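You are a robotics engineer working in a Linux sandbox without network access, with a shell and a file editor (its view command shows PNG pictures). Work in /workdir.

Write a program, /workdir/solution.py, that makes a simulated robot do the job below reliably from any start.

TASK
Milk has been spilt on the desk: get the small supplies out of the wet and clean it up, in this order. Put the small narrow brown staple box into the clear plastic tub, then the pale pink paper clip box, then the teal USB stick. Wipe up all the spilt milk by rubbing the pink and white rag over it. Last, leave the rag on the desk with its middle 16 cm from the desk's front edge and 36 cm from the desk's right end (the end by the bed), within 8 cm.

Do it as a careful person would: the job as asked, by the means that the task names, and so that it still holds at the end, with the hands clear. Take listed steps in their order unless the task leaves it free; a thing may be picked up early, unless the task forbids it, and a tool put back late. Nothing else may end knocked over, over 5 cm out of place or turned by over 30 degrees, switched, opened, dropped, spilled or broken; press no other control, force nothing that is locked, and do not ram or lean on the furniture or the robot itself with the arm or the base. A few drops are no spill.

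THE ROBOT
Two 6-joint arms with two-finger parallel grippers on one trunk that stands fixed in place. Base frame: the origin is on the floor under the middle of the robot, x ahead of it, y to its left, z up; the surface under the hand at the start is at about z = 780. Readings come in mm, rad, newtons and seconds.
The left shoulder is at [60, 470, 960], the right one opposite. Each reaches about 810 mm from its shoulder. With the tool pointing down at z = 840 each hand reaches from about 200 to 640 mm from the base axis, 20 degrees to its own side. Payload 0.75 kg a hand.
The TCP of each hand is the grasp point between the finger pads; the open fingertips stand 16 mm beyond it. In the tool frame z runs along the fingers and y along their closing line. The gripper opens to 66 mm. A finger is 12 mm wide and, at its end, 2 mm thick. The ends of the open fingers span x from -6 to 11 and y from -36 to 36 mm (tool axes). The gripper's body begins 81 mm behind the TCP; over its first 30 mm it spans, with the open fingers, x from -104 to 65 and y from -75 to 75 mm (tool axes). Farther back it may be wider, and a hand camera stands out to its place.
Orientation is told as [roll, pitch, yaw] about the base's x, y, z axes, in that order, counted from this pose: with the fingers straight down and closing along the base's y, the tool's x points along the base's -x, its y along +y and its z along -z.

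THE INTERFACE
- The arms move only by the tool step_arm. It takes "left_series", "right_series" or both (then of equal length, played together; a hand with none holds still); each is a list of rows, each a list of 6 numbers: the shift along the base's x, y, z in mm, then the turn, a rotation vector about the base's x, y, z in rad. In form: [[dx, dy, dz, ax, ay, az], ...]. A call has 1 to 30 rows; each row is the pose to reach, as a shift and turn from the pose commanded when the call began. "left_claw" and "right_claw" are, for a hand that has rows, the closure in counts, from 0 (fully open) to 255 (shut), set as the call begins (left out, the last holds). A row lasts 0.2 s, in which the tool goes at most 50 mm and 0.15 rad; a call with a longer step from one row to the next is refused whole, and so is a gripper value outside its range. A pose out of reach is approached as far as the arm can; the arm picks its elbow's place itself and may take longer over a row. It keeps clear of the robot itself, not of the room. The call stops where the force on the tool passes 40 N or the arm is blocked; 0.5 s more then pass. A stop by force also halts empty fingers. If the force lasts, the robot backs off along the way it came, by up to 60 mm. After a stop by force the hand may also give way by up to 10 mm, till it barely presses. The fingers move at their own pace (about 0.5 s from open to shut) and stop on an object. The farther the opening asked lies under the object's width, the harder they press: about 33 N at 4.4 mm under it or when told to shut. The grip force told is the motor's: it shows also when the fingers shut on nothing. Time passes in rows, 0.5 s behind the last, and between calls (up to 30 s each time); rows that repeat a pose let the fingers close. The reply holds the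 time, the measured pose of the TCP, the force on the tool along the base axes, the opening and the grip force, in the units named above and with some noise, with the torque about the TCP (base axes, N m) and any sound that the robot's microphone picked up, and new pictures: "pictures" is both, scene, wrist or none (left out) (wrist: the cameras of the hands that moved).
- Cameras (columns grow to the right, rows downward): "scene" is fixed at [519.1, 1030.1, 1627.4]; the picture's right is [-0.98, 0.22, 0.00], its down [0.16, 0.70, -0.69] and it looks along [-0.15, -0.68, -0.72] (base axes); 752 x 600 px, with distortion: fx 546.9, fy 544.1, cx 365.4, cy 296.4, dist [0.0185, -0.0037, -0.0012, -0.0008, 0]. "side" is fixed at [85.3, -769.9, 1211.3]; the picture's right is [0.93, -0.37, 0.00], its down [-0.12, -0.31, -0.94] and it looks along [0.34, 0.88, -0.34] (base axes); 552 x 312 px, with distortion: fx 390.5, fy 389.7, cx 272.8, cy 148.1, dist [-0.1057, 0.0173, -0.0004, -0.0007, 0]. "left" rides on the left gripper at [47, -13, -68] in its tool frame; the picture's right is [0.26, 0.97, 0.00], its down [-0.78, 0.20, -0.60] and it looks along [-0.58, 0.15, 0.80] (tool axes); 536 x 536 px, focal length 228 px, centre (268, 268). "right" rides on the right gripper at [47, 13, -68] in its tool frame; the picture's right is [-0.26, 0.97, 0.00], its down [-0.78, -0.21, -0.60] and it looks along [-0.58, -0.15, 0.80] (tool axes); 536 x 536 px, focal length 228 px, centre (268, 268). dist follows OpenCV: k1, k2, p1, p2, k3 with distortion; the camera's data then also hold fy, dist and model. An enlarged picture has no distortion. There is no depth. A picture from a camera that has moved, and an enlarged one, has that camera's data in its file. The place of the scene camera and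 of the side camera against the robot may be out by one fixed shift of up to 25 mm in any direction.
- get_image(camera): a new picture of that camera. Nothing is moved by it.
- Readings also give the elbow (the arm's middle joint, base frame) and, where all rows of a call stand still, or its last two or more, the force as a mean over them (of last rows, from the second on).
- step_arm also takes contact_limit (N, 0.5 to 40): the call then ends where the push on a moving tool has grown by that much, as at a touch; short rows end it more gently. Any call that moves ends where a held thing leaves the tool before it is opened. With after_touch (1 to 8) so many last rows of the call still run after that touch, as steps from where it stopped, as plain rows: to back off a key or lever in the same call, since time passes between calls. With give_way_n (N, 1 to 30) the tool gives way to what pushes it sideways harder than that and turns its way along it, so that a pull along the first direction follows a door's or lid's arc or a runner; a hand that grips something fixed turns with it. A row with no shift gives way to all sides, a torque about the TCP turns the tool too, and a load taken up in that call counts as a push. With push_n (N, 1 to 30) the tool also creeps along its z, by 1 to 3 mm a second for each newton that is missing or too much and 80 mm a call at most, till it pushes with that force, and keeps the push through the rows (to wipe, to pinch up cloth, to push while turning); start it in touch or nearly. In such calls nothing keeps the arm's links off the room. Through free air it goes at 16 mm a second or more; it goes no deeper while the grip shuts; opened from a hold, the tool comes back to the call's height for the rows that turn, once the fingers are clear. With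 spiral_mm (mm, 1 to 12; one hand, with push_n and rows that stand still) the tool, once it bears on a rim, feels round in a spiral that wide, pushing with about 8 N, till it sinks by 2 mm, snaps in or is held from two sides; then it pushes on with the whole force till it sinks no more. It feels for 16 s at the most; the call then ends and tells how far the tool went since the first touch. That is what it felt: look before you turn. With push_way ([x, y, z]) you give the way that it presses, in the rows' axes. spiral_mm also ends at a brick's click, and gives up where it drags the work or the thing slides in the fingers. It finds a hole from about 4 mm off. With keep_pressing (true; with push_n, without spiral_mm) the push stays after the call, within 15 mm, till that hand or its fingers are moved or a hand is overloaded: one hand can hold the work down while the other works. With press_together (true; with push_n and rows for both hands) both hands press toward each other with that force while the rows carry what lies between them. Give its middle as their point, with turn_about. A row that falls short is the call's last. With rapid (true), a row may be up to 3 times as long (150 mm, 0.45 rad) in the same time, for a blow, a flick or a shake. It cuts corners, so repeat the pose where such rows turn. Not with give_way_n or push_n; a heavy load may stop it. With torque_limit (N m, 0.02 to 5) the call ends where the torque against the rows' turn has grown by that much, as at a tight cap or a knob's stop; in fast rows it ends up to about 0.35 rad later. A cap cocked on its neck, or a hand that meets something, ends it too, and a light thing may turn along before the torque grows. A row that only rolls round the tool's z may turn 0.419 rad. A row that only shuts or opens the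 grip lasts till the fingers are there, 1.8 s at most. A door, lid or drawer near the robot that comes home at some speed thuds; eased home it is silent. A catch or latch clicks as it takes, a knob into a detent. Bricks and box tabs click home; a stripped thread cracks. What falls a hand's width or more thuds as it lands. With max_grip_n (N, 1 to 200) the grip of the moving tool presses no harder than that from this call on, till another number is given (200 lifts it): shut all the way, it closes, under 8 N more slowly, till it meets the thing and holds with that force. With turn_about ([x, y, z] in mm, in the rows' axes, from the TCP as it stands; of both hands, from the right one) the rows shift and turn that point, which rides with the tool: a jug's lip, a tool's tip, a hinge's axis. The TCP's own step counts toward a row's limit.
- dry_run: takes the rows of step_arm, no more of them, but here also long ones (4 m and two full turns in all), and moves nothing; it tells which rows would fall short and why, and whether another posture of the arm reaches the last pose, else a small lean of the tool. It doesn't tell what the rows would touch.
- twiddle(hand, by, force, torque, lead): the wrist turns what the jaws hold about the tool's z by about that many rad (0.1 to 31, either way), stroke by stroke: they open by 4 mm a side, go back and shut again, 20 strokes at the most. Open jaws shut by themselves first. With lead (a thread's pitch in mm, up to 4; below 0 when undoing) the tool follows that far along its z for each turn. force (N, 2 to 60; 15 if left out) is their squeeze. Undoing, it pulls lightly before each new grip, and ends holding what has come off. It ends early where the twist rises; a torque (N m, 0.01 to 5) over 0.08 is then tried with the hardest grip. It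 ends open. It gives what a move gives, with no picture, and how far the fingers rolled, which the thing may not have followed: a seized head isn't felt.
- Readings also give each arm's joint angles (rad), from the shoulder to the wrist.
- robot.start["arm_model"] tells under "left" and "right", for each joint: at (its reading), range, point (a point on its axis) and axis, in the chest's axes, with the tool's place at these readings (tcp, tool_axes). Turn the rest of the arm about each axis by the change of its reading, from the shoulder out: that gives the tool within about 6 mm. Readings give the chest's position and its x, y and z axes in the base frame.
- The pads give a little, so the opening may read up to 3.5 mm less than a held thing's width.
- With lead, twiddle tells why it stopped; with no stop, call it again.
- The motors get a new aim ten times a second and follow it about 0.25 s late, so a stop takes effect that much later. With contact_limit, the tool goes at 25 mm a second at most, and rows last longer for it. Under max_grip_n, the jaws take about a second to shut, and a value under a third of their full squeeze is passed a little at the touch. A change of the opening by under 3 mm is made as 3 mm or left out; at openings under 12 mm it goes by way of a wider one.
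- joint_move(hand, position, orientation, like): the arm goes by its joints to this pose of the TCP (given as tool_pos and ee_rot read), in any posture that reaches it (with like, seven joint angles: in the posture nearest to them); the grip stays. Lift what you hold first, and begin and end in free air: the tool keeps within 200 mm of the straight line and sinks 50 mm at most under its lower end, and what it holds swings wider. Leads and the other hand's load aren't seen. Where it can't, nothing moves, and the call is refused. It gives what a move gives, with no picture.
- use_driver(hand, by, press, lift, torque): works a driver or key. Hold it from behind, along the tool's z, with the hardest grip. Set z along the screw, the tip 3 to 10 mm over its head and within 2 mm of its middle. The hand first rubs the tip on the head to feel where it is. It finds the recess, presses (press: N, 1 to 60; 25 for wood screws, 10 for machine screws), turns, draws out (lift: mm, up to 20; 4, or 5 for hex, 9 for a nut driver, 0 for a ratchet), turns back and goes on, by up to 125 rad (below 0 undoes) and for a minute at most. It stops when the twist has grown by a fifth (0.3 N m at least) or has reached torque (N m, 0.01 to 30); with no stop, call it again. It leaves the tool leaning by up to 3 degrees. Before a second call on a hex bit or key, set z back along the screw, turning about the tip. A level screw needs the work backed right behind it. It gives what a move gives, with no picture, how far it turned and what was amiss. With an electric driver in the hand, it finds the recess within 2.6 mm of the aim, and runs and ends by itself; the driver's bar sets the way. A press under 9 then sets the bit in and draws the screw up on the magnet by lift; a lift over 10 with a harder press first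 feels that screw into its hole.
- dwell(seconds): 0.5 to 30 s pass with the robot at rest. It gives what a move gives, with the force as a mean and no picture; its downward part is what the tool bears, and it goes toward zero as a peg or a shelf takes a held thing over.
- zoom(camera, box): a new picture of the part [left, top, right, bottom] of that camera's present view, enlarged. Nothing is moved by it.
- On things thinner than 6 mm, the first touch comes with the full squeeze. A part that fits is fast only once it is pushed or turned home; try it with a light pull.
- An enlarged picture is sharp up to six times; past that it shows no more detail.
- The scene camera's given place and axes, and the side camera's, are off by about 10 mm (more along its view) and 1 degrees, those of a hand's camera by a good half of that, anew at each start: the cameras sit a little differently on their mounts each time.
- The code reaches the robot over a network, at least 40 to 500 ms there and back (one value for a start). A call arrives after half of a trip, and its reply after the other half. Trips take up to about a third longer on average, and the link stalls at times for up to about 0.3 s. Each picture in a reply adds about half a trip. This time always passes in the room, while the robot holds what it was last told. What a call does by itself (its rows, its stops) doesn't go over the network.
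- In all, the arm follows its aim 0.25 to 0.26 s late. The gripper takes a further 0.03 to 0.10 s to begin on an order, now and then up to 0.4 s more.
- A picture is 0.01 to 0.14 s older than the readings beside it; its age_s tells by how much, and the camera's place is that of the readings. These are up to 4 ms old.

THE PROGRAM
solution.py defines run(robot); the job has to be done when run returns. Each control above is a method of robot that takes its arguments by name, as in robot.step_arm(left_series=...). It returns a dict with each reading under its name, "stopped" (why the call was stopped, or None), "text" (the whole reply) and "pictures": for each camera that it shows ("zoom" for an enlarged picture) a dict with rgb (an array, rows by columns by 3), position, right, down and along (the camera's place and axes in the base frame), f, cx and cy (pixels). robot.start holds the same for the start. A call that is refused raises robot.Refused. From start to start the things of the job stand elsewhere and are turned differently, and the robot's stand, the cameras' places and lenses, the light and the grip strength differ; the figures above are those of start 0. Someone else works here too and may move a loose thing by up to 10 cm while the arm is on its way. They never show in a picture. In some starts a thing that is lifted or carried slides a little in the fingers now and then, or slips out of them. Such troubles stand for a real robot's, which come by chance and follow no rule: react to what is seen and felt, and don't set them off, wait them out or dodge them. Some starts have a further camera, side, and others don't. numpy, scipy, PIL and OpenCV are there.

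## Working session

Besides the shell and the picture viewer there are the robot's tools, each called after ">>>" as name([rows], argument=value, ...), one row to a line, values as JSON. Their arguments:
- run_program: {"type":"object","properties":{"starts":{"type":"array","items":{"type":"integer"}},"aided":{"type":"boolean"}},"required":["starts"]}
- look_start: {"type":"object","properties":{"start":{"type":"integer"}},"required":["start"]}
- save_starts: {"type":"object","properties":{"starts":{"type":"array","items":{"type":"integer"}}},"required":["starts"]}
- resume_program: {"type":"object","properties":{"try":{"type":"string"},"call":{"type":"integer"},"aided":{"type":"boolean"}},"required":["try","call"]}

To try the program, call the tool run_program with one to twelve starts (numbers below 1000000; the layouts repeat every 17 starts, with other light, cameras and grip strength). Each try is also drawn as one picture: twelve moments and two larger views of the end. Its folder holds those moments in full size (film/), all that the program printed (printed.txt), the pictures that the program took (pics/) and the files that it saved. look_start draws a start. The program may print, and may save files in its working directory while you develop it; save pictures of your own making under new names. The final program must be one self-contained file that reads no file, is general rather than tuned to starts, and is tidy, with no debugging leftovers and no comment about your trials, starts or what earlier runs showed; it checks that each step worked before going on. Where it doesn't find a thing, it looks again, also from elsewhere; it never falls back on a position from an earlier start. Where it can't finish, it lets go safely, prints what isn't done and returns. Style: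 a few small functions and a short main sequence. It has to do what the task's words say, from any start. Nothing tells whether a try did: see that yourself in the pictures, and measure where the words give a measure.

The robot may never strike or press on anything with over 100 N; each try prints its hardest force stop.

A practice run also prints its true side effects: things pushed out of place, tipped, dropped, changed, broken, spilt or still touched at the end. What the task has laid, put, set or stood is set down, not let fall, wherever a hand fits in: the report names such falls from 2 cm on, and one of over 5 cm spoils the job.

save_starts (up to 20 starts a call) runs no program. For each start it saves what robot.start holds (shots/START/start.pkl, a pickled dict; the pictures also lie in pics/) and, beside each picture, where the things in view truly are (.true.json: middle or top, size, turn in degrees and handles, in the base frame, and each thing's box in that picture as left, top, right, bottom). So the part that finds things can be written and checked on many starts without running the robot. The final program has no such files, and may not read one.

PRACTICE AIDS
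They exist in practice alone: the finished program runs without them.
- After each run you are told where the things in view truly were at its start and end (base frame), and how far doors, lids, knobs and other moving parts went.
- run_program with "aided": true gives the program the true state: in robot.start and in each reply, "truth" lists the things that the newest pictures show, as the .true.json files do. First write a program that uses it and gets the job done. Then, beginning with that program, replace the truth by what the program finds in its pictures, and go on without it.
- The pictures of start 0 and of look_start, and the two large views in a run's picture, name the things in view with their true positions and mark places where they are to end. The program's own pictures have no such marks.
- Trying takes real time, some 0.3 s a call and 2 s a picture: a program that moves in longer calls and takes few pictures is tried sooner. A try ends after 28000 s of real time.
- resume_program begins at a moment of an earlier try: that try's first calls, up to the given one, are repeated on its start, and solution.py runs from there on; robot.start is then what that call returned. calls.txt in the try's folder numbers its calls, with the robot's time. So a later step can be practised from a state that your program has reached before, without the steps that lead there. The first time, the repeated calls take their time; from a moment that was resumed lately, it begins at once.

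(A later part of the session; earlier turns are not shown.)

View /workdir/view/x1.png

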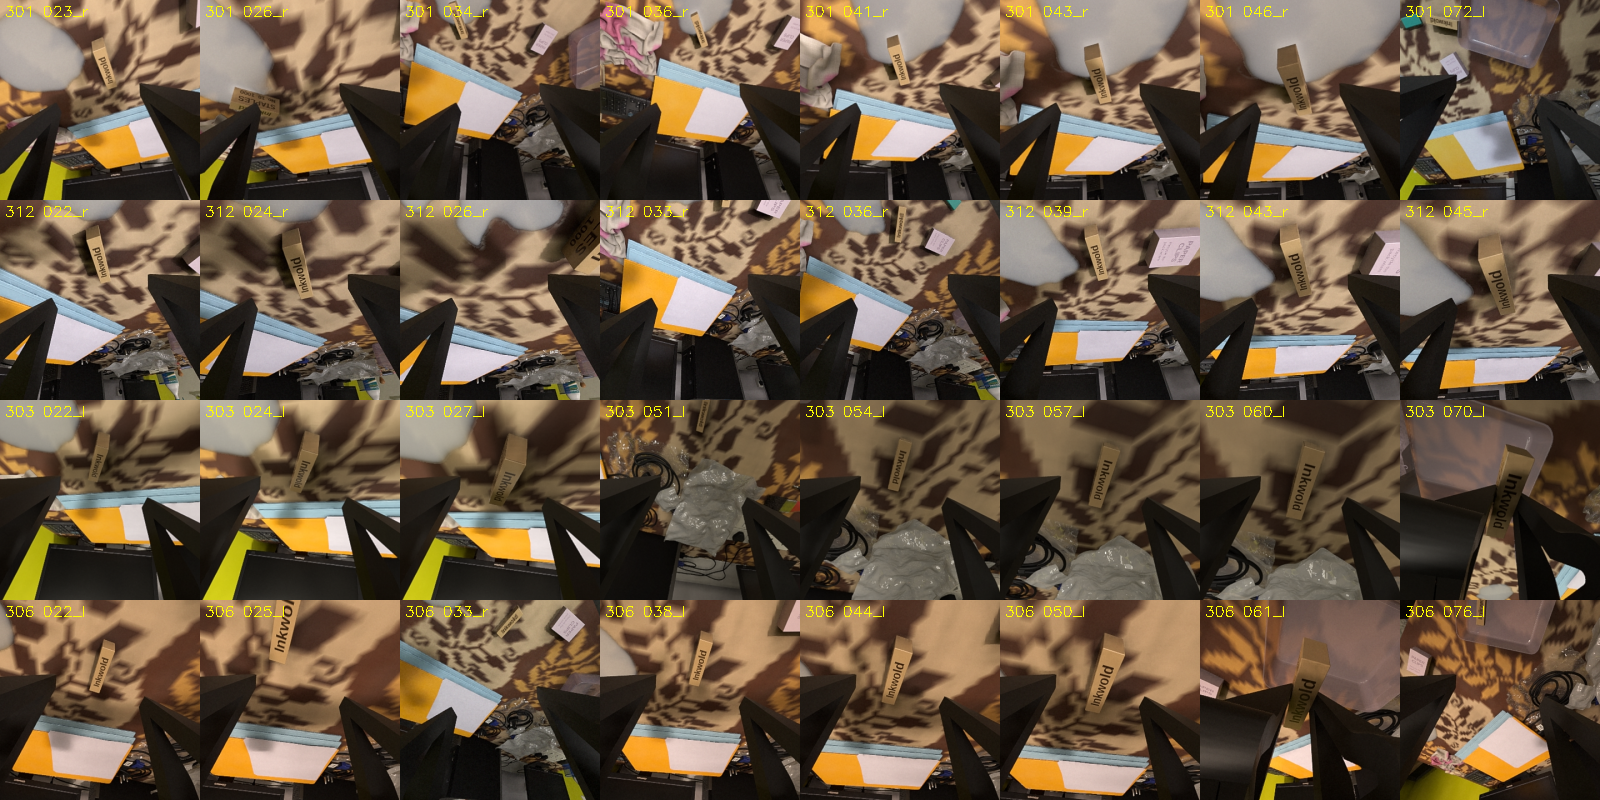

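View /workdir/view/x2.png

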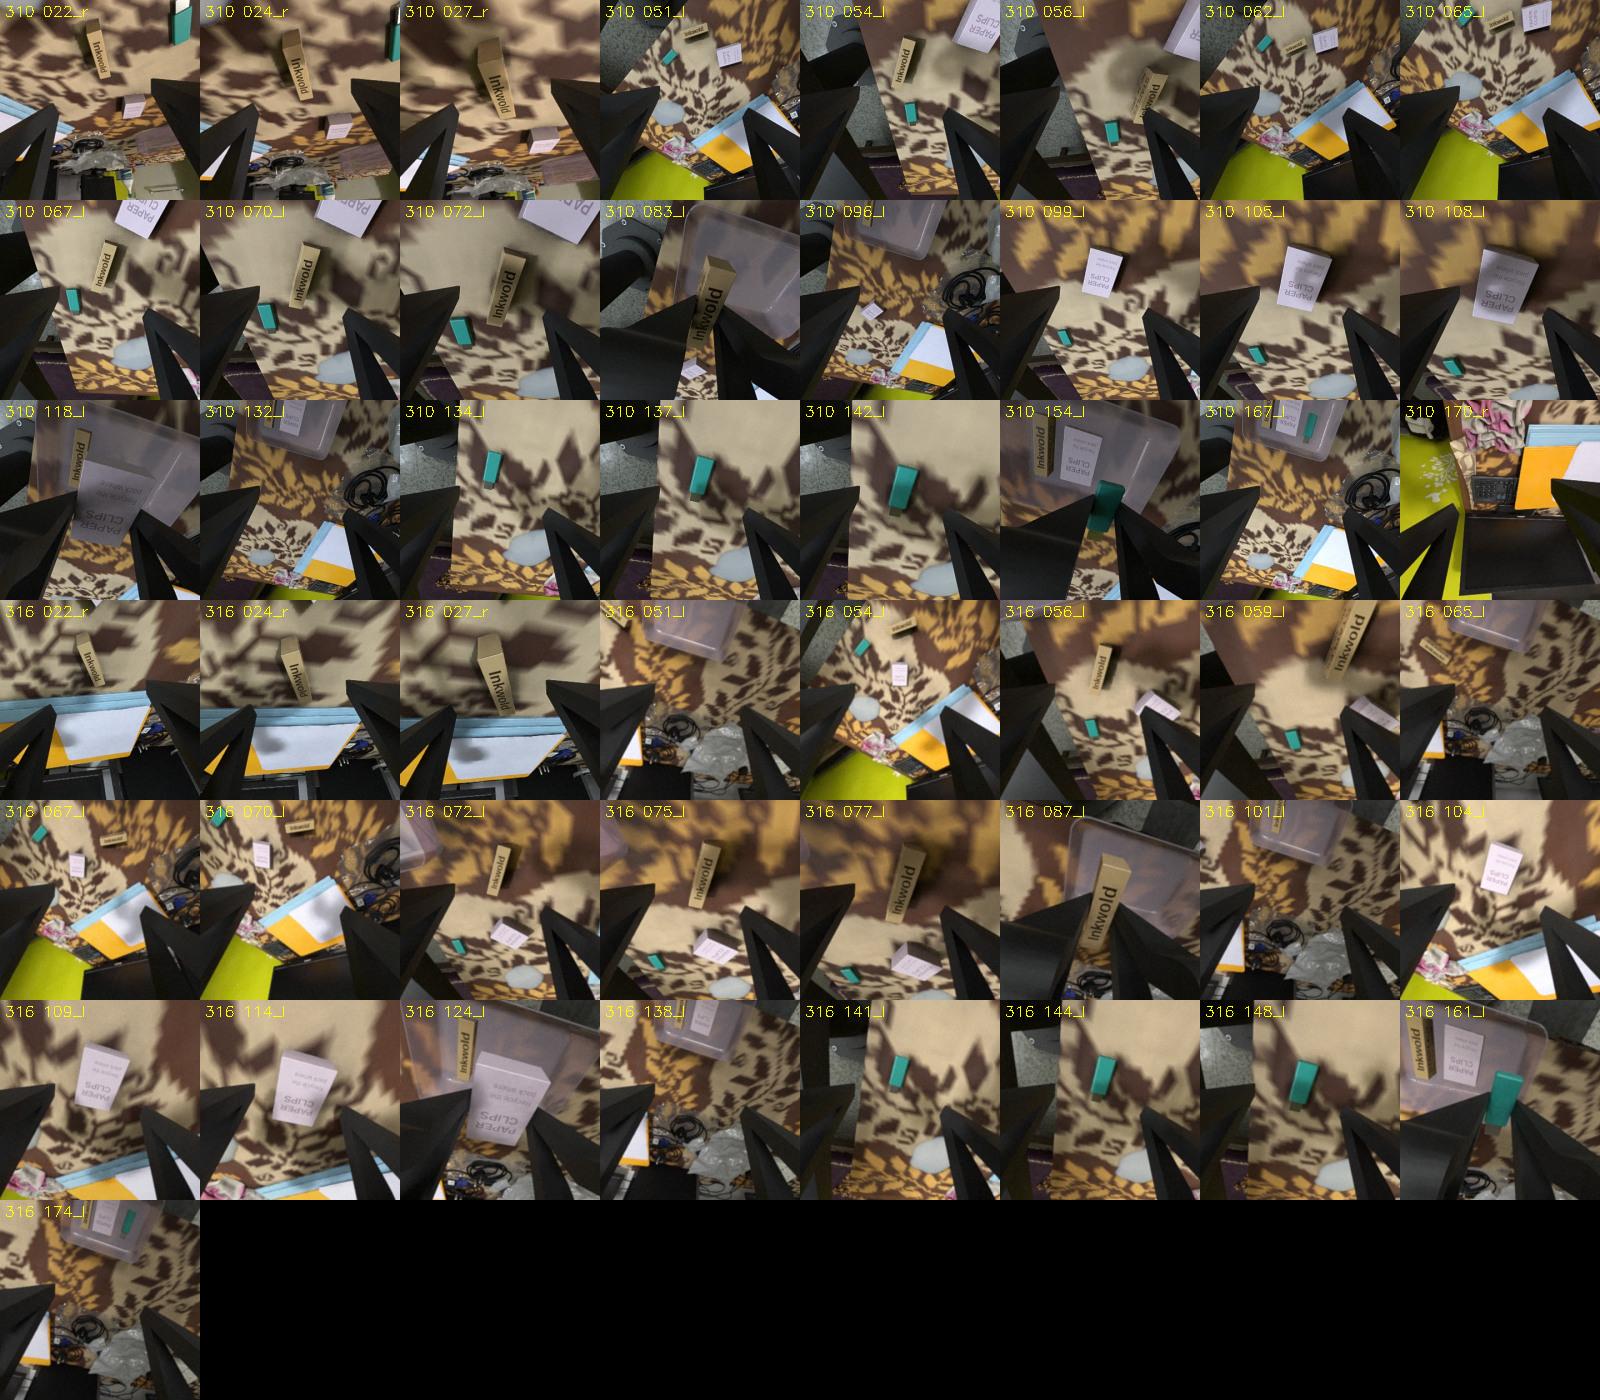

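>>> run_program(starts=[4821,17350,90217,123457,250001,381966,500503,618034,777121,904413])

```text
start 4821: the program ran to its end; ended at 397 s after 212 calls; force stops 0; side effects: none; picture: runs/023_start4821/film.png
truly, at the start (base frame, mm): staple box middle [480.0, -25.0, 793.0], turned 24.0 degrees; clear tub middle [273.0, 205.0, 810.0], turned 1.0 degrees; paper clip box middle [387.0, -21.0, 791.0], turned -134.0 degrees; usb stick middle [275.0, -51.0, 784.0], turned -90.0 degrees; pink rag middle [569.0, -317.0, 788.0], its own corners [[487.0, -251.0, 781.0], [535.0, -373.0, 781.0], [646.0, -392.0, 785.0], [647.0, -240.0, 781.0]], 46% lying open; front desk strip top [355.0, 235.0, 780.0], turned -90.0 degrees; near power lead middle [586.0, 254.0, 786.0]; crumpled plastic bag middle [596.0, 238.0, 784.0], its own corners [[509.0, 341.0, 787.0], [519.0, 152.0, 780.0], [680.0, 134.0, 781.0], [678.0, 334.0, 780.0]], 80% lying open; near lead plug middle [609.0, 233.0, 800.0], turned 35.0 degrees; video lead middle [657.0, 54.0, 784.0]; top paper sheet middle [689.0, 15.0, 806.0], its own corners [[574.0, 101.0, 794.0], [594.0, -94.0, 796.0], [804.0, -72.0, 817.0], [783.0, 123.0, 815.0]], 100% lying open; bottom paper sheet middle [688.0, 13.0, 805.0], its own corners [[576.0, 104.0, 794.0], [589.0, -92.0, 795.0], [800.0, -78.0, 816.0], [786.0, 118.0, 815.0]], 100% lying open; middle paper sheet middle [690.0, 15.0, 806.0], its own corners [[572.0, 98.0, 794.0], [598.0, -96.0, 797.0], [808.0, -67.0, 817.0], [781.0, 127.0, 815.0]], 100% lying open; near video lead plug middle [687.0, 181.0, 788.0], turned 172.0 degrees; near lead connector middle [654.0, 268.0, 789.0], turned -174.0 degrees; lower blue folder cover middle [674.0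, -62.0, 796.0], turned to -0.0 degrees (shut 0.0, open 178.0)
truly, at the end (base frame, mm): staple box middle [270.0, 169.0, 797.0], turned -178.0 degrees; clear tub middle [271.0, 212.0, 810.0], turned 2.0 degrees; paper clip box middle [269.0, 202.0, 795.0], turned -94.0 degrees; usb stick middle [277.0, 253.0, 788.0], turned -119.0 degrees; pink rag middle [382.0, -62.0, 792.0], its own corners [[373.0, -63.0, 781.0], [341.0, -112.0, 781.0], [442.0, -82.0, 781.0], [371.0, -21.0, 781.0]], 24% lying open; front desk strip top [355.0, 235.0, 780.0], turned -90.0 degrees; lower blue folder cover middle [674.0, -62.0, 796.0], turned to -0.0 degrees (shut 0.0, open 178.0); lower blue folder middle [673.0, -63.0, 794.0], turned -86.0 degrees; upper blue folder cover middle [689.0, -55.0, 801.0], turned to -0.0 degrees (shut 0.0, open 178.0); upper blue folder middle [688.0, -56.0, 799.0], turned -86.0 degrees; bottom paper sheet middle [688.0, 13.0, 805.0], its own corners [[576.0, 104.0, 794.0], [589.0, -92.0, 795.0], [800.0, -78.0, 816.0], [786.0, 118.0, 815.0]], 100% lying open; top paper sheet middle [689.0, 15.0, 806.0], its own corners [[574.0, 101.0, 794.0], [594.0, -94.0, 796.0], [804.0, -72.0, 817.0], [783.0, 123.0, 815.0]], 100% lying open; middle paper sheet middle [690.0, 15.0, 806.0], its own corners [[572.0, 98.0, 794.0], [598.0, -96.0, 797.0], [808.0, -67.0, 817.0], [781.0, 127.0, 815.0]], 100% lying open; video lead middle [657.0, 54.0, 784.0]; near power lead middle [586.0, 254.0, 786.0]; yellow folder cover middle [721.0, -53.0, 807.0], turned to -0.0 degrees (shut 0.0, open 178.0)
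truly, parts that move: lower blue folder cover turns from 0 (shut) to 178 (open) degrees: -0 at the start, -0 to -0 on the way, -0 at the end; socket one switch turns from -11 (shut) to 11 (open) degrees: -11 at the start, -11 to -11 on the way, -11 at the end; upper blue folder cover turns from 0 (shut) to 178 (open) degrees: -0 at the start, -0 to -0 on the way, -0 at the end; yellow folder cover turns from 0 (shut) to 178 (open) degrees: -0 at the start, -0 to -0 on the way, -0 at the end; number pad zero key slides from 0 (shut) to 3 (open) mm: -0 at the start, -0 to -0 on the way, -0 at the end; number pad dot key slides from 0 (shut) to 3 (open) mm: -0 at the start, -0 to -0 on the way, -0 at the end; right key slides from 0 (shut) to 3 (open) mm: -0 at the start, -0 to -0 on the way, -0 at the end; down key slides from 0 (shut) to 3 (open) mm: -0 at the start, -0 to -0 on the way, -0 at the end

start 17350: the program ran to its end; ended at 387 s after 211 calls; force stops 0; side effects: none; picture: runs/023_start17350/film.png
truly, at the start (base frame, mm): staple box middle [480.0, -25.0, 793.0], turned 24.0 degrees; clear tub middle [273.0, 205.0, 810.0], turned 1.0 degrees; paper clip box middle [387.0, -21.0, 791.0], turned -134.0 degrees; usb stick middle [275.0, -51.0, 784.0], turned -90.0 degrees; pink rag middle [569.0, -317.0, 788.0], its own corners [[487.0, -251.0, 781.0], [535.0, -373.0, 781.0], [646.0, -392.0, 785.0], [647.0, -240.0, 781.0]], 46% lying open; front desk strip top [355.0, 235.0, 780.0], turned -90.0 degrees; near power lead middle [586.0, 253.0, 786.0]
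truly, at the end (base frame, mm): staple box middle [262.0, 172.0, 797.0], turned -179.0 degrees; clear tub middle [270.0, 212.0, 810.0], turned 1.0 degrees; paper clip box middle [260.0, 205.0, 795.0], turned -96.0 degrees; usb stick middle [274.0, 255.0, 788.0], turned -164.0 degrees; pink rag middle [379.0, -66.0, 791.0], its own corners [[352.0, -83.0, 782.0], [365.0, -95.0, 781.0], [418.0, -63.0, 781.0], [371.0, -28.0, 781.0]], 29% lying open; front desk strip top [355.0, 235.0, 780.0], turned -90.0 degrees; lower blue folder cover middle [674.0, -63.0, 796.0], turned to -0.0 degrees (shut 0.0, open 178.0); lower blue folder middle [673.0, -63.0, 794.0], turned -86.0 degrees; upper blue folder cover middle [689.0, -56.0, 801.0], turned to -0.0 degrees (shut 0.0, open 178.0); upper blue folder middle [688.0, -56.0, 799.0], turned -86.0 degrees; bottom paper sheet middle [688.0, 13.0, 805.0], its own corners [[576.0, 103.0, 794.0], [589.0, -92.0, 795.0], [800.0, -78.0, 816.0], [786.0, 118.0, 815.0]], 100% lying open; top paper sheet middle [689.0, 14.0, 806.0], its own corners [[574.0, 101.0, 794.0], [594.0, -94.0, 796.0], [804.0, -72.0, 817.0], [783.0, 123.0, 815.0]], 100% lying open; near power lead middle [586.0, 253.0, 786.0]; middle paper sheet middle [690.0, 15.0, 806.0], its own corners [[572.0, 98.0, 794.0], [598.0, -96.0, 797.0], [808.0, -67.0, 817.0], [781.0, 127.0, 815.0]], 100% lying open; video lead middle [657.0, 54.0, 784.0]; crumpled plastic bag middle [596.0, 238.0, 784.0], its own corners [[509.0, 341.0, 787.0], [519.0, 152.0, 780.0], [680.0, 134.0, 781.0], [678.0, 333.0, 780.0]], 80% lying open
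truly, parts that move: socket one switch turns from -11 (shut) to 11 (open) degrees: -11 at the start, -11 to -11 on the way, -11 at the end; lower blue folder cover turns from 0 (shut) to 178 (open) degrees: -0 at the start, -0 to -0 on the way, -0 at the end; upper blue folder cover turns from 0 (shut) to 178 (open) degrees: -0 at the start, -0 to -0 on the way, -0 at the end; yellow folder cover turns from 0 (shut) to 178 (open) degrees: -0 at the start, -0 to -0 on the way, -0 at the end; number pad zero key slides from 0 (shut) to 3 (open) mm: -0 at the start, -0 to -0 on the way, -0 at the end; number pad dot key slides from 0 (shut) to 3 (open) mm: -0 at the start, -0 to -0 on the way, -0 at the end; right key slides from 0 (shut) to 3 (open) mm: -0 at the start, -0 to -0 on the way, -0 at the end; down key slides from 0 (shut) to 3 (open) mm: -0 at the start, -0 to -0 on the way, -0 at the end

start 90217: the program ran to its end; ended at 334 s after 184 calls; force stops 0; side effects: none; picture: runs/023_start90217/film.png
truly, at the start (base frame, mm): staple box middle [431.0, 40.0, 793.0], turned -20.0 degrees; clear tub middle [301.0, 358.0, 810.0], turned -94.0 degrees; paper clip box middle [347.0, 73.0, 791.0], turned -133.0 degrees; usb stick middle [275.0, 49.0, 784.0], turned -90.0 degrees; pink rag middle [569.0, -217.0, 788.0], its own corners [[487.0, -151.0, 781.0], [535.0, -273.0, 781.0], [646.0, -292.0, 785.0], [647.0, -140.0, 781.0]], 46% lying open; front desk strip top [355.0, 335.0, 780.0], turned -90.0 degrees; lower blue folder cover middle [674.0, 38.0, 796.0], turned to -0.0 degrees (shut 0.0, open 178.0); lower blue folder middle [673.0, 37.0, 794.0], turned -86.0 degrees; upper blue folder cover middle [689.0, 45.0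, 801.0], turned to -0.0 degrees (shut 0.0, open 178.0); upper blue folder middle [688.0, 44.0, 799.0], turned -86.0 degrees
truly, at the end (base frame, mm): staple box middle [240.0, 367.0, 797.0], turned -91.0 degrees; clear tub middle [295.0, 361.0, 810.0], turned -92.0 degrees; paper clip box middle [275.0, 365.0, 795.0], turned -180.0 degrees; usb stick middle [320.0, 356.0, 788.0], turned 170.0 degrees; pink rag middle [381.0, 26.0, 794.0], its own corners [[350.0, 54.0, 781.0], [387.0, -6.0, 783.0], [434.0, 25.0, 781.0], [384.0, 71.0, 781.0]], 24% lying open; front desk strip top [355.0, 335.0, 780.0], turned -90.0 degrees; lower blue folder cover middle [674.0, 38.0, 796.0], turned to -0.0 degrees (shut 0.0, open 178.0); video lead middle [657.0, 154.0, 784.0]; lower blue folder middle [673.0, 37.0, 794.0], turned -86.0 degrees; bottom paper sheet middle [688.0, 113.0, 805.0], its own corners [[576.0, 204.0, 794.0], [589.0, 8.0, 795.0], [800.0, 22.0, 816.0], [786.0, 218.0, 815.0]], 100% lying open; top paper sheet middle [689.0, 115.0, 806.0], its own corners [[574.0, 201.0, 794.0], [594.0, 6.0, 796.0], [804.0, 28.0, 817.0], [783.0, 223.0, 815.0]], 100% lying open; middle paper sheet middle [690.0, 115.0, 806.0], its own corners [[572.0, 198.0, 794.0], [598.0, 4.0, 797.0], [808.0, 33.0, 817.0], [781.0, 227.0, 815.0]], 100% lying open; upper blue folder cover middle [689.0, 45.0, 801.0], turned to -0.0 degrees (shut 0.0, open 178.0); upper blue folder middle [688.0, 44.0, 799.0], turned -86.0 degrees; yellow folder cover middle [721.0, 47.0, 807.0], turned to -0.0 degrees (shut 0.0, open 178.0); yellow folder middle [720.0, 47.0, 805.0], turned -84.0 degrees
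truly, parts that move: lower blue folder cover turns from 0 (shut) to 178 (open) degrees: -0 at the start, -0 to -0 on the way, -0 at the end; upper blue folder cover turns from 0 (shut) to 178 (open) degrees: -0 at the start, -0 to -0 on the way, -0 at the end; left key slides from 0 (shut) to 3 (open) mm: -0 at the start, -0 to -0 on the way, -0 at the end; right ctrl key slides from 0 (shut) to 3 (open) mm: -0 at the start, -0 to -0 on the way, -0 at the end; down key slides from 0 (shut) to 3 (open) mm: -0 at the start, -0 to -0 on the way, -0 at the end; right key slides from 0 (shut) to 3 (open) mm: -0 at the start, -0 to -0 on the way, -0 at the end; number pad zero key slides from 0 (shut) to 3 (open) mm: -0 at the start, -0 to -0 on the way, -0 at the end; number pad dot key slides from 0 (shut) to 3 (open) mm: -0 at the start, -0 to -0 on the way, -0 at the end

start 123457: the program ran to its end; ended at 305 s after 183 calls; force stops 0; side effects: none; picture: runs/023_start123457/film.png
truly, at the start (base frame, mm): staple box middle [357.0, 2.0, 793.0], turned -171.0 degrees; clear tub middle [309.0, 257.0, 810.0], turned 89.0 degrees; paper clip box middle [323.0, 90.0, 791.0], turned 109.0 degrees; usb stick middle [275.0, -1.0, 784.0], turned -90.0 degrees; pink rag middle [569.0, -267.0, 788.0], its own corners [[487.0, -201.0, 781.0], [535.0, -323.0, 781.0], [646.0, -342.0, 785.0], [647.0, -190.0, 781.0]], 46% lying open; front desk strip top [355.0, 285.0, 780.0], turned -90.0 degrees
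truly, at the end (base frame, mm): staple box middle [254.0, 263.0, 797.0], turned 89.0 degrees; clear tub middle [302.0, 258.0, 810.0], turned 88.0 degrees; paper clip box middle [285.0, 262.0, 795.0], turned -1.0 degrees; usb stick middle [329.0, 252.0, 788.0], turned 166.0 degrees; pink rag middle [398.0, -27.0, 794.0], its own corners [[406.0, -34.0, 781.0], [360.0, -63.0, 782.0], [428.0, -52.0, 781.0], [398.0, 28.0, 782.0]], 19% lying open; front desk strip top [355.0, 285.0, 780.0], turned -90.0 degrees; lower blue folder cover middle [674.0, -13.0, 796.0], turned to -0.0 degrees (shut 0.0, open 178.0); lower blue folder middle [673.0, -13.0, 794.0], turned -86.0 degrees; upper blue folder cover middle [689.0, -6.0, 801.0], turned to -0.0 degrees (shut 0.0, open 178.0); upper blue folder middle [688.0, -6.0, 799.0], turned -86.0 degrees; near power lead middle [586.0, 303.0, 786.0]; bottom paper sheet middle [688.0, 63.0, 805.0], its own corners [[576.0, 153.0, 794.0], [589.0, -42.0, 795.0], [800.0, -28.0, 816.0], [786.0, 168.0, 815.0]], 100% lying open; top paper sheet middle [689.0, 64.0, 806.0], its own corners [[574.0, 151.0, 794.0], [594.0, -44.0, 796.0], [804.0, -22.0, 817.0], [783.0, 173.0, 815.0]], 100% lying open; middle paper sheet middle [690.0, 65.0, 806.0], its own corners [[572.0, 148.0, 794.0], [598.0, -46.0, 797.0], [808.0, -17.0, 817.0], [781.0, 177.0, 815.0]], 100% lying open; video lead middle [657.0, 104.0, 784.0]; crumpled plastic bag middle [596.0, 288.0, 784.0], its own corners [[509.0, 391.0, 787.0], [519.0, 202.0, 780.0], [680.0, 184.0, 781.0], [678.0, 383.0, 780.0]], 80% lying open
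truly, parts that move: socket one switch turns from -11 (shut) to 11 (open) degrees: -11 at the start, -11 to -11 on the way, -11 at the end; lower blue folder cover turns from 0 (shut) to 178 (open) degrees: -0 at the start, -0 to -0 on the way, -0 at the end; upper blue folder cover turns from 0 (shut) to 178 (open) degrees: -0 at the start, -0 to -0 on the way, -0 at the end; yellow folder cover turns from 0 (shut) to 178 (open) degrees: -0 at the start, -0 to -0 on the way, -0 at the end; right ctrl key slides from 0 (shut) to 3 (open) mm: -0 at the start, -0 to -0 on the way, -0 at the end; left key slides from 0 (shut) to 3 (open) mm: -0 at the start, -0 to -0 on the way, -0 at the end; number pad dot key slides from 0 (shut) to 3 (open) mm: -0 at the start, -0 to -0 on the way, -0 at the end; number pad zero key slides from 0 (shut) to 3 (open) mm: -0 at the start, -0 to -0 on the way, -0 at the end

start 250001: the program ran to its end; ended at 366 s after 210 calls; force stops 0; side effects: none; picture: runs/023_start250001/film.png
truly, at the start (base frame, mm): staple box middle [456.0, -22.0, 793.0], turned 74.0 degrees; clear tub middle [306.0, 330.0, 810.0], turned -102.0 degrees; paper clip box middle [255.0, 164.0, 791.0], turned -10.0 degrees; usb stick middle [275.0, -1.0, 784.0], turned -90.0 degrees; pink rag middle [569.0, -267.0, 788.0], its own corners [[487.0, -201.0, 781.0], [535.0, -323.0, 781.0], [646.0, -342.0, 785.0], [647.0, -190.0, 781.0]], 46% lying open; front desk strip top [355.0, 285.0, 780.0], turned -90.0 degrees; near power lead middle [586.0, 304.0, 786.0]; crumpled plastic bag middle [596.0, 288.0, 784.0], its own corners [[509.0, 391.0, 787.0], [519.0, 202.0, 780.0], [680.0, 184.0, 781.0], [678.0, 384.0, 780.0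]], 80% lying open; near lead plug middle [609.0, 283.0, 800.0], turned 35.0 degrees; video lead middle [657.0, 104.0, 784.0]
truly, at the end (base frame, mm): staple box middle [336.0, 322.0, 797.0], turned 77.0 degrees; clear tub middle [297.0, 333.0, 810.0], turned -102.0 degrees; paper clip box middle [301.0, 330.0, 795.0], turned -13.0 degrees; usb stick middle [252.0, 330.0, 788.0], turned -71.0 degrees; pink rag middle [404.0, -37.0, 796.0], its own corners [[417.0, -27.0, 781.0], [395.0, -52.0, 781.0], [442.0, -28.0, 781.0], [401.0, 11.0, 781.0]], 19% lying open; front desk strip top [355.0, 285.0, 780.0], turned -90.0 degrees; near power lead middle [586.0, 304.0, 786.0]; lower blue folder cover middle [674.0, -12.0, 796.0], turned to -0.0 degrees (shut 0.0, open 178.0); lower blue folder middle [673.0, -13.0, 794.0], turned -86.0 degrees; crumpled plastic bag middle [596.0, 288.0, 784.0], its own corners [[509.0, 391.0, 787.0], [519.0, 202.0, 780.0], [680.0, 184.0, 781.0], [678.0, 384.0, 780.0]], 80% lying open; upper blue folder cover middle [689.0, -5.0, 801.0], turned to -0.0 degrees (shut 0.0, open 178.0); upper blue folder middle [688.0, -6.0, 799.0], turned -86.0 degrees; near lead plug middle [609.0, 283.0, 800.0], turned 35.0 degrees; bottom paper sheet middle [688.0, 63.0, 805.0], its own corners [[576.0, 154.0, 794.0], [589.0, -42.0, 795.0], [800.0, -28.0, 816.0], [786.0, 168.0, 815.0]], 100% lying open; top paper sheet middle [689.0, 65.0, 806.0], its own corners [[574.0, 151.0, 794.0], [594.0, -44.0, 796.0], [804.0, -22.0, 817.0], [783.0, 173.0, 815.0]], 100% lying open; middle paper sheet middle [690.0, 65.0, 806.0], its own corners [[572.0, 148.0, 794.0], [598.0, -46.0, 797.0], [808.0, -17.0, 817.0], [781.0, 177.0, 815.0]], 100% lying open
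truly, parts that move: lower blue folder cover turns from 0 (shut) to 178 (open) degrees: -0 at the start, -0 to -0 on the way, -0 at the end; upper blue folder cover turns from 0 (shut) to 178 (open) degrees: -0 at the start, -0 to -0 on the way, -0 at the end; right ctrl key slides from 0 (shut) to 3 (open) mm: -0 at the start, -0 to -0 on the way, -0 at the end; yellow folder cover turns from 0 (shut) to 178 (open) degrees: -0 at the start, -0 to -0 on the way, -0 at the end; left key slides from 0 (shut) to 3 (open) mm: -0 at the start, -0 to -0 on the way, -0 at the end; number pad dot key slides from 0 (shut) to 3 (open) mm: -0 at the start, -0 to -0 on the way, -0 at the end; number pad zero key slides from 0 (shut) to 3 (open) mm: -0 at the start, -0 to -0 on the way, -0 at the end; number pad enter key slides from 0 (shut) to 3 (open) mm: -0 at the start, -0 to -0 on the way, -0 at the end

start 381966: the program ran to its end; ended at 373 s after 225 calls; force stops 0; side effects: none; picture: runs/023_start381966/film.png
truly, at the start (base frame, mm): staple box middle [480.0, -25.0, 793.0], turned 24.0 degrees; clear tub middle [273.0, 205.0, 810.0], turned 1.0 degrees; paper clip box middle [387.0, -21.0, 791.0], turned -134.0 degrees; usb stick middle [275.0, -51.0, 784.0], turned -90.0 degrees; pink rag middle [569.0, -317.0, 788.0], its own corners [[487.0, -251.0, 781.0], [535.0, -373.0, 781.0], [646.0, -392.0, 785.0], [647.0, -240.0, 781.0]], 46% lying open; front desk strip top [355.0, 235.0, 780.0], turned -90.0 degrees; near power lead middle [586.0, 253.0, 786.0]; crumpled plastic bag middle [596.0, 238.0, 784.0], its own corners [[509.0, 341.0, 787.0], [519.0, 152.0, 780.0], [680.0, 134.0, 781.0], [678.0, 333.0, 780.0]], 80% lying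 open; near lead plug middle [609.0, 233.0, 800.0], turned 35.0 degrees; video lead middle [657.0, 54.0, 784.0]; top paper sheet middle [689.0, 14.0, 806.0], its own corners [[574.0, 101.0, 794.0], [594.0, -94.0, 796.0], [804.0, -72.0, 817.0], [783.0, 123.0, 815.0]], 100% lying open; bottom paper sheet middle [688.0, 13.0, 805.0], its own corners [[576.0, 103.0, 794.0], [589.0, -92.0, 795.0], [800.0, -78.0, 816.0], [786.0, 118.0, 815.0]], 100% lying open; middle paper sheet middle [690.0, 15.0, 806.0], its own corners [[572.0, 98.0, 794.0], [598.0, -96.0, 797.0], [808.0, -67.0, 817.0], [781.0, 127.0, 815.0]], 100% lying open; near video lead plug middle [687.0, 181.0, 788.0], turned 172.0 degrees; near lead connector middle [654.0, 268.0, 789.0], turned -174.0 degrees; lower blue folder cover middle [674.0, -63.0, 796.0], turned to -0.0 degrees (shut 0.0, open 178.0)
truly, at the end (base frame, mm): staple box middle [271.0, 176.0, 797.0], turned -179.0 degrees; clear tub middle [271.0, 215.0, 810.0], turned 2.0 degrees; paper clip box middle [267.0, 209.0, 795.0], turned -91.0 degrees; usb stick middle [273.0, 258.0, 788.0], turned -137.0 degrees; pink rag middle [382.0, -76.0, 792.0], its own corners [[382.0, -77.0, 781.0], [401.0, -153.0, 781.0], [424.0, -85.0, 781.0], [365.0, -14.0, 781.0]], 26% lying open; front desk strip top [355.0, 235.0, 780.0], turned -90.0 degrees; lower blue folder cover middle [674.0, -63.0, 796.0], turned to -0.0 degrees (shut 0.0, open 178.0); lower blue folder middle [673.0, -63.0, 794.0], turned -86.0 degrees; upper blue folder cover middle [689.0, -56.0, 801.0], turned to -0.0 degrees (shut 0.0, open 178.0); upper blue folder middle [688.0, -56.0, 799.0], turned -86.0 degrees; bottom paper sheet middle [688.0, 13.0, 805.0], its own corners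 [[576.0, 103.0, 794.0], [589.0, -92.0, 795.0], [800.0, -78.0, 816.0], [786.0, 118.0, 815.0]], 100% lying open; top paper sheet middle [689.0, 14.0, 806.0], its own corners [[574.0, 101.0, 794.0], [594.0, -94.0, 796.0], [804.0, -72.0, 817.0], [783.0, 123.0, 815.0]], 100% lying open; middle paper sheet middle [690.0, 15.0, 806.0], its own corners [[572.0, 98.0, 794.0], [598.0, -96.0, 797.0], [808.0, -67.0, 817.0], [781.0, 127.0, 815.0]], 100% lying open; video lead middle [657.0, 54.0, 784.0]; yellow folder cover middle [721.0, -53.0, 807.0], turned to -0.0 degrees (shut 0.0, open 178.0); yellow folder middle [720.0, -53.0, 805.0], turned -84.0 degrees
truly, parts that move: lower blue folder cover turns from 0 (shut) to 178 (open) degrees: -0 at the start, -0 to -0 on the way, -0 at the end; socket one switch turns from -11 (shut) to 11 (open) degrees: -11 at the start, -11 to -11 on the way, -11 at the end; upper blue folder cover turns from 0 (shut) to 178 (open) degrees: -0 at the start, -0 to -0 on the way, -0 at the end; yellow folder cover turns from 0 (shut) to 178 (open) degrees: -0 at the start, -0 to -0 on the way, -0 at the end; number pad zero key slides from 0 (shut) to 3 (open) mm: -0 at the start, -0 to -0 on the way, -0 at the end; number pad dot key slides from 0 (shut) to 3 (open) mm: -0 at the start, -0 to -0 on the way, -0 at the end; right key slides from 0 (shut) to 3 (open) mm: -0 at the start, -0 to -0 on the way, -0 at the end; down key slides from 0 (shut) to 3 (open) mm: -0 at the start, -0 to -0 on the way, -0 at the end

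start 500503: the program ran to its end; ended at 371 s after 203 calls; force stops 0; side effects: none; picture: runs/023_start500503/film.png
truly, at the start (base frame, mm): staple box middle [453.0, -65.0, 793.0], turned -117.0 degrees; clear tub middle [418.0, 359.0, 810.0], turned 5.0 degrees; paper clip box middle [343.0, 45.0, 791.0], turned 17.0 degrees; usb stick middle [275.0, -1.0, 784.0], turned -90.0 degrees; pink rag middle [569.0, -267.0, 788.0], its own corners [[487.0, -201.0, 781.0], [535.0, -323.0, 781.0], [646.0, -342.0, 785.0], [647.0, -190.0, 781.0]], 46% lying open; front desk strip top [355.0, 285.0, 780.0], turned -90.0 degrees; near power lead middle [586.0, 303.0, 786.0]; crumpled plastic bag middle [596.0, 288.0, 784.0], its own corners [[509.0, 391.0, 787.0], [519.0, 202.0, 780.0], [680.0, 184.0, 781.0], [678.0, 383.0, 780.0]], 80% lying open; near lead plug middle [609.0, 283.0, 800.0], turned 35.0 degrees; video lead middle [657.0, 104.0, 784.0]; bottom paper sheet middle [688.0, 63.0, 805.0], its own corners [[576.0, 153.0, 794.0], [589.0, -42.0, 795.0], [800.0, -28.0, 816.0], [786.0, 168.0, 815.0]], 100% lying open; top paper sheet middle [689.0, 64.0, 806.0], its own corners [[574.0, 151.0, 794.0], [594.0, -44.0, 796.0], [804.0, -22.0, 817.0], [783.0, 173.0, 815.0]], 100% lying open; middle paper sheet middle [690.0, 65.0, 806.0], its own corners [[572.0, 148.0, 794.0], [598.0, -46.0, 797.0], [808.0, -17.0, 817.0], [781.0, 177.0, 815.0]], 100% lying open; lower blue folder cover middle [674.0, -13.0, 796.0], turned to -0.0 degrees (shut 0.0, open 178.0); lower blue folder middle [673.0, -13.0, 794.0], turned -86.0 degrees; down key middle [735.0, -217.0, 796.0], slid to -0.0 (shut 0.0, open 3.0)
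truly, at the end (base frame, mm): staple box middle [420.0, 322.0, 797.0], turned 6.0 degrees; clear tub middle [416.0, 363.0, 810.0], turned 6.0 degrees; paper clip box middle [412.0, 359.0, 795.0], turned 96.0 degrees; usb stick middle [418.0, 406.0, 788.0], turned -109.0 degrees; pink rag middle [388.0, -25.0, 793.0], its own corners [[366.0, -14.0, 781.0], [380.0, -73.0, 783.0], [395.0, -58.0, 781.0], [381.0, 30.0, 781.0]], 25% lying open; front desk strip top [355.0, 285.0, 780.0], turned -90.0 degrees; near power lead middle [586.0, 303.0, 786.0]; lower blue folder cover middle [674.0, -13.0, 796.0], turned to -0.0 degrees (shut 0.0, open 178.0); lower blue folder middle [673.0, -13.0, 794.0], turned -86.0 degrees; upper blue folder cover middle [689.0, -6.0, 801.0], turned to -0.0 degrees (shut 0.0, open 178.0); upper blue folder middle [688.0, -6.0, 799.0], turned -86.0 degrees; crumpled plastic bag middle [596.0, 288.0, 784.0], its own corners [[509.0, 391.0, 787.0], [519.0, 202.0, 780.0], [680.0, 184.0, 781.0], [678.0, 383.0, 780.0]], 80% lying open; bottom paper sheet middle [688.0, 63.0, 805.0], its own corners [[576.0, 153.0, 794.0], [589.0, -42.0, 795.0], [800.0, -28.0, 816.0], [786.0, 168.0, 815.0]], 100% lying open; top paper sheet middle [689.0, 64.0, 806.0], its own corners [[574.0, 151.0, 794.0], [594.0, -44.0, 796.0], [804.0, -22.0, 817.0], [783.0, 173.0, 815.0]], 100% lying open; middle paper sheet middle [690.0, 65.0, 806.0], its own corners [[572.0, 148.0, 794.0], [598.0, -46.0, 797.0], [808.0, -17.0, 817.0], [781.0, 177.0, 815.0]], 100% lying open; near lead plug middle [609.0, 283.0, 800.0], turned 35.0 degrees
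truly, parts that move: lower blue folder cover turns from 0 (shut) to 178 (open) degrees: -0 at the start, -0 to -0 on the way, -0 at the end; down key slides from 0 (shut) to 3 (open) mm: -0 at the start, -0 to -0 on the way, -0 at the end; left key slides from 0 (shut) to 3 (open) mm: -0 at the start, -0 to -0 on the way, -0 at the end; right key slides from 0 (shut) to 3 (open) mm: -0 at the start, -0 to -0 on the way, -0 at the end; number pad zero key slides from 0 (shut) to 3 (open) mm: -0 at the start, -0 to -0 on the way, -0 at the end; upper blue folder cover turns from 0 (shut) to 178 (open) degrees: -0 at the start, -0 to -0 on the way, -0 at the end; yellow folder cover turns from 0 (shut) to 178 (open) degrees: -0 at the start, -0 to -0 on the way, -0 at the end; number pad dot key slides from 0 (shut) to 3 (open) mm: -0 at the start, -0 to -0 on the way, -0 at the end

start 618034: the program ran to its end; ended at 75 s after 43 calls; force stops 0; side effects: none; picture: runs/023_start618034/film.png
truly, at the start (base frame, mm): staple box middle [456.0, -22.0, 793.0], turned 74.0 degrees; clear tub middle [306.0, 330.0, 810.0], turned -102.0 degrees; paper clip box middle [255.0, 164.0, 791.0], turned -10.0 degrees; usb stick middle [275.0, -1.0, 784.0], turned -90.0 degrees; pink rag middle [569.0, -267.0, 788.0], its own corners [[487.0, -201.0, 781.0], [535.0, -323.0, 781.0], [646.0, -342.0, 785.0], [647.0, -190.0, 781.0]], 46% lying open; front desk strip top [355.0, 285.0, 780.0], turned -90.0 degrees; near power lead middle [586.0, 303.0, 786.0]; crumpled plastic bag middle [596.0, 288.0, 784.0], its own corners [[509.0, 391.0, 787.0], [519.0, 202.0, 780.0], [680.0, 184.0, 781.0], [678.0, 383.0, 780.0]], 80% lying open; near lead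 plug middle [609.0, 283.0, 800.0], turned 35.0 degrees; video lead middle [657.0, 104.0, 784.0]
truly, at the end (base frame, mm): staple box middle [403.0, 65.0, 793.0], turned 56.0 degrees; clear tub middle [306.0, 330.0, 810.0], turned -102.0 degrees; paper clip box middle [255.0, 164.0, 791.0], turned -10.0 degrees; usb stick middle [275.0, -1.0, 784.0], turned -90.0 degrees; pink rag middle [569.0, -267.0, 788.0], its own corners [[487.0, -201.0, 781.0], [535.0, -323.0, 781.0], [646.0, -342.0, 785.0], [647.0, -190.0, 781.0]], 46% lying open; front desk strip top [355.0, 285.0, 780.0], turned -90.0 degrees; video lead middle [657.0, 104.0, 784.0]; lower blue folder cover middle [674.0, -13.0, 796.0], turned to -0.0 degrees (shut 0.0, open 178.0); bottom paper sheet middle [688.0, 63.0, 805.0], its own corners [[576.0, 153.0, 794.0], [589.0, -42.0, 795.0], [800.0, -28.0, 816.0], [786.0, 168.0, 815.0]], 100% lying open; lower blue folder middle [673.0, -13.0, 794.0], turned -86.0 degrees; top paper sheet middle [689.0, 64.0, 806.0], its own corners [[574.0, 151.0, 794.0], [594.0, -44.0, 796.0], [804.0, -22.0, 817.0], [783.0, 173.0, 815.0]], 100% lying open; middle paper sheet middle [690.0, 65.0, 806.0], its own corners [[572.0, 148.0, 794.0], [598.0, -46.0, 797.0], [808.0, -17.0, 817.0], [781.0, 177.0, 815.0]], 100% lying open; upper blue folder cover middle [689.0, -6.0, 801.0], turned to -0.0 degrees (shut 0.0, open 178.0); upper blue folder middle [688.0, -6.0, 799.0], turned -86.0 degrees; near lead plug middle [609.0, 283.0, 800.0], turned 35.0 degrees; crumpled plastic bag middle [596.0, 288.0, 784.0], its own corners [[509.0, 391.0, 787.0], [519.0, 202.0, 780.0], [680.0, 184.0, 781.0], [678.0, 383.0, 780.0]], 80% lying open
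truly, parts that move: socket one switch turns from -11 (shut) to 11 (open) degrees: -11 at the start, -11 to -11 on the way, -11 at the end; lower blue folder cover turns from 0 (shut) to 178 (open) degrees: -0 at the start, -0 to -0 on the way, -0 at the end; upper blue folder cover turns from 0 (shut) to 178 (open) degrees: -0 at the start, -0 to -0 on the way, -0 at the end; yellow folder cover turns from 0 (shut) to 178 (open) degrees: -0 at the start, -0 to -0 on the way, -0 at the end; right ctrl key slides from 0 (shut) to 3 (open) mm: -0 at the start, -0 to -0 on the way, -0 at the end; left key slides from 0 (shut) to 3 (open) mm: -0 at the start, -0 to -0 on the way, -0 at the end; number pad dot key slides from 0 (shut) to 3 (open) mm: -0 at the start, -0 to -0 on the way, -0 at the end; number pad zero key slides from 0 (shut) to 3 (open) mm: -0 at the start, -0 to -0 on the way, -0 at the end
Could not put the staple box into the tub: there is no room to set it down. Not done: put the staple box into the tub; put the paper clip box into the tub; put the USB stick into the tub; wipe up the milk; leave the rag in its place

start 777121: the program ran to its end; ended at 527 s after 330 calls; force stops 0; side effects: none; picture: runs/023_start777121/film.png
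truly, at the start (base frame, mm): staple box middle [412.0, -21.0, 793.0], turned 178.0 degrees; clear tub middle [365.0, 274.0, 810.0], turned -57.0 degrees; paper clip box middle [284.0, 57.0, 791.0], turned 12.0 degrees; usb stick middle [275.0, -51.0, 784.0], turned -90.0 degrees; pink rag middle [569.0, -317.0, 788.0], its own corners [[487.0, -251.0, 781.0], [535.0, -373.0, 781.0], [646.0, -392.0, 785.0], [647.0, -240.0, 781.0]], 46% lying open; front desk strip top [355.0, 235.0, 780.0], turned -90.0 degrees
truly, at the end (base frame, mm): staple box middle [336.0, 258.0, 797.0], turned 126.0 degrees; clear tub middle [371.0, 279.0, 810.0], turned -55.0 degrees; paper clip box middle [361.0, 275.0, 795.0], turned 34.0 degrees; usb stick middle [405.0, 302.0, 788.0], turned -116.0 degrees; pink rag middle [394.0, -69.0, 794.0], its own corners [[377.0, -84.0, 781.0], [350.0, -118.0, 783.0], [437.0, -71.0, 782.0], [405.0, -16.0, 782.0]], 25% lying open; front desk strip top [355.0, 235.0, 780.0], turned -90.0 degrees; lower blue folder cover middle [674.0, -63.0, 796.0], turned to -0.0 degrees (shut 0.0, open 178.0); lower blue folder middle [673.0, -63.0, 794.0], turned -86.0 degrees; upper blue folder cover middle [689.0, -56.0, 801.0], turned to -0.0 degrees (shut 0.0, open 178.0); upper blue folder middle [688.0, -56.0, 799.0], turned -86.0 degrees; bottom paper sheet middle [688.0, 13.0, 805.0], its own corners [[576.0, 103.0, 794.0], [589.0, -92.0, 795.0], [800.0, -78.0, 816.0], [786.0, 118.0, 815.0]], 100% lying open; top paper sheet middle [689.0, 14.0, 806.0], its own corners [[574.0, 101.0, 794.0], [594.0, -94.0, 796.0], [804.0, -72.0, 817.0], [783.0, 123.0, 815.0]], 100% lying open; middle paper sheet middle [690.0, 15.0, 806.0], its own corners [[572.0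, 98.0, 794.0], [598.0, -96.0, 797.0], [808.0, -67.0, 817.0], [781.0, 127.0, 815.0]], 100% lying open; video lead middle [657.0, 54.0, 784.0]; yellow folder cover middle [721.0, -53.0, 807.0], turned to -0.0 degrees (shut 0.0, open 178.0); yellow folder middle [720.0, -53.0, 805.0], turned -84.0 degrees
truly, parts that move: socket one switch turns from -11 (shut) to 11 (open) degrees: -11 at the start, -11 to -11 on the way, -11 at the end; lower blue folder cover turns from 0 (shut) to 178 (open) degrees: -0 at the start, -0 to -0 on the way, -0 at the end; upper blue folder cover turns from 0 (shut) to 178 (open) degrees: -0 at the start, -0 to -0 on the way, -0 at the end; yellow folder cover turns from 0 (shut) to 178 (open) degrees: -0 at the start, -0 to -0 on the way, -0 at the end; number pad zero key slides from 0 (shut) to 3 (open) mm: -0 at the start, -0 to -0 on the way, -0 at the end; number pad dot key slides from 0 (shut) to 3 (open) mm: -0 at the start, -0 to -0 on the way, -0 at the end; right key slides from 0 (shut) to 3 (open) mm: -0 at the start, -0 to -0 on the way, -0 at the end; down key slides from 0 (shut) to 3 (open) mm: -0 at the start, -0 to -0 on the way, -0 at the end

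start 904413: the program ran to its end; ended at 367 s after 222 calls; force stops 0; side effects: none; picture: runs/023_start904413/film.png
truly, at the start (base frame, mm): staple box middle [442.0, -91.0, 793.0], turned 117.0 degrees; clear tub middle [376.0, 297.0, 810.0], turned -63.0 degrees; paper clip box middle [244.0, 47.0, 791.0], turned -141.0 degrees; usb stick middle [275.0, -51.0, 784.0], turned -90.0 degrees; pink rag middle [569.0, -317.0, 788.0], its own corners [[487.0, -251.0, 781.0], [535.0, -373.0, 781.0], [646.0, -392.0, 785.0], [647.0, -240.0, 781.0]], 46% lying open; front desk strip top [355.0, 235.0, 780.0], turned -90.0 degrees
truly, at the end (base frame, mm): staple box middle [334.0, 279.0, 797.0], turned 117.0 degrees; clear tub middle [375.0, 297.0, 810.0], turned -63.0 degrees; paper clip box middle [370.0, 295.0, 795.0], turned -152.0 degrees; usb stick middle [413.0, 309.0, 788.0], turned -160.0 degrees; pink rag middle [388.0, -70.0, 793.0], its own corners [[376.0, -58.0, 781.0], [385.0, -138.0, 781.0], [455.0, -100.0, 782.0], [399.0, -24.0, 782.0]], 27% lying open; front desk strip top [355.0, 235.0, 780.0], turned -90.0 degrees; lower blue folder cover middle [674.0, -63.0, 796.0], turned to -0.0 degrees (shut 0.0, open 178.0); lower blue folder middle [673.0, -63.0, 794.0], turned -86.0 degrees; upper blue folder cover middle [689.0, -56.0, 801.0], turned to -0.0 degrees (shut 0.0, open 178.0); upper blue folder middle [688.0, -56.0, 799.0], turned -86.0 degrees; bottom paper sheet middle [688.0, 13.0, 805.0], its own corners [[576.0, 103.0, 794.0], [589.0, -92.0, 795.0], [800.0, -78.0, 816.0], [786.0, 118.0, 815.0]], 100% lying open; top paper sheet middle [689.0, 14.0, 806.0], its own corners [[574.0, 101.0, 794.0],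 [594.0, -94.0, 796.0], [804.0, -72.0, 817.0], [783.0, 123.0, 815.0]], 100% lying open; middle paper sheet middle [690.0, 15.0, 806.0], its own corners [[572.0, 98.0, 794.0], [598.0, -96.0, 797.0], [808.0, -67.0, 817.0], [781.0, 127.0, 815.0]], 100% lying open; video lead middle [657.0, 54.0, 784.0]; near power lead middle [586.0, 253.0, 786.0]; yellow folder cover middle [721.0, -53.0, 807.0], turned to -0.0 degrees (shut 0.0, open 178.0)
truly, parts that move: socket one switch turns from -11 (shut) to 11 (open) degrees: -11 at the start, -11 to -11 on the way, -11 at the end; lower blue folder cover turns from 0 (shut) to 178 (open) degrees: -0 at the start, -0 to -0 on the way, -0 at the end; upper blue folder cover turns from 0 (shut) to 178 (open) degrees: -0 at the start, -0 to -0 on the way, -0 at the end; yellow folder cover turns from 0 (shut) to 178 (open) degrees: -0 at the start, -0 to -0 on the way, -0 at the end; number pad zero key slides from 0 (shut) to 3 (open) mm: -0 at the start, -0 to -0 on the way, -0 at the end; number pad dot key slides from 0 (shut) to 3 (open) mm: -0 at the start, -0 to -0 on the way, -0 at the end; right key slides from 0 (shut) to 3 (open) mm: -0 at the start, -0 to -0 on the way, -0 at the end; down key slides from 0 (shut) to 3 (open) mm: -0 at the start, -0 to -0 on the way, -0 at the end
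```

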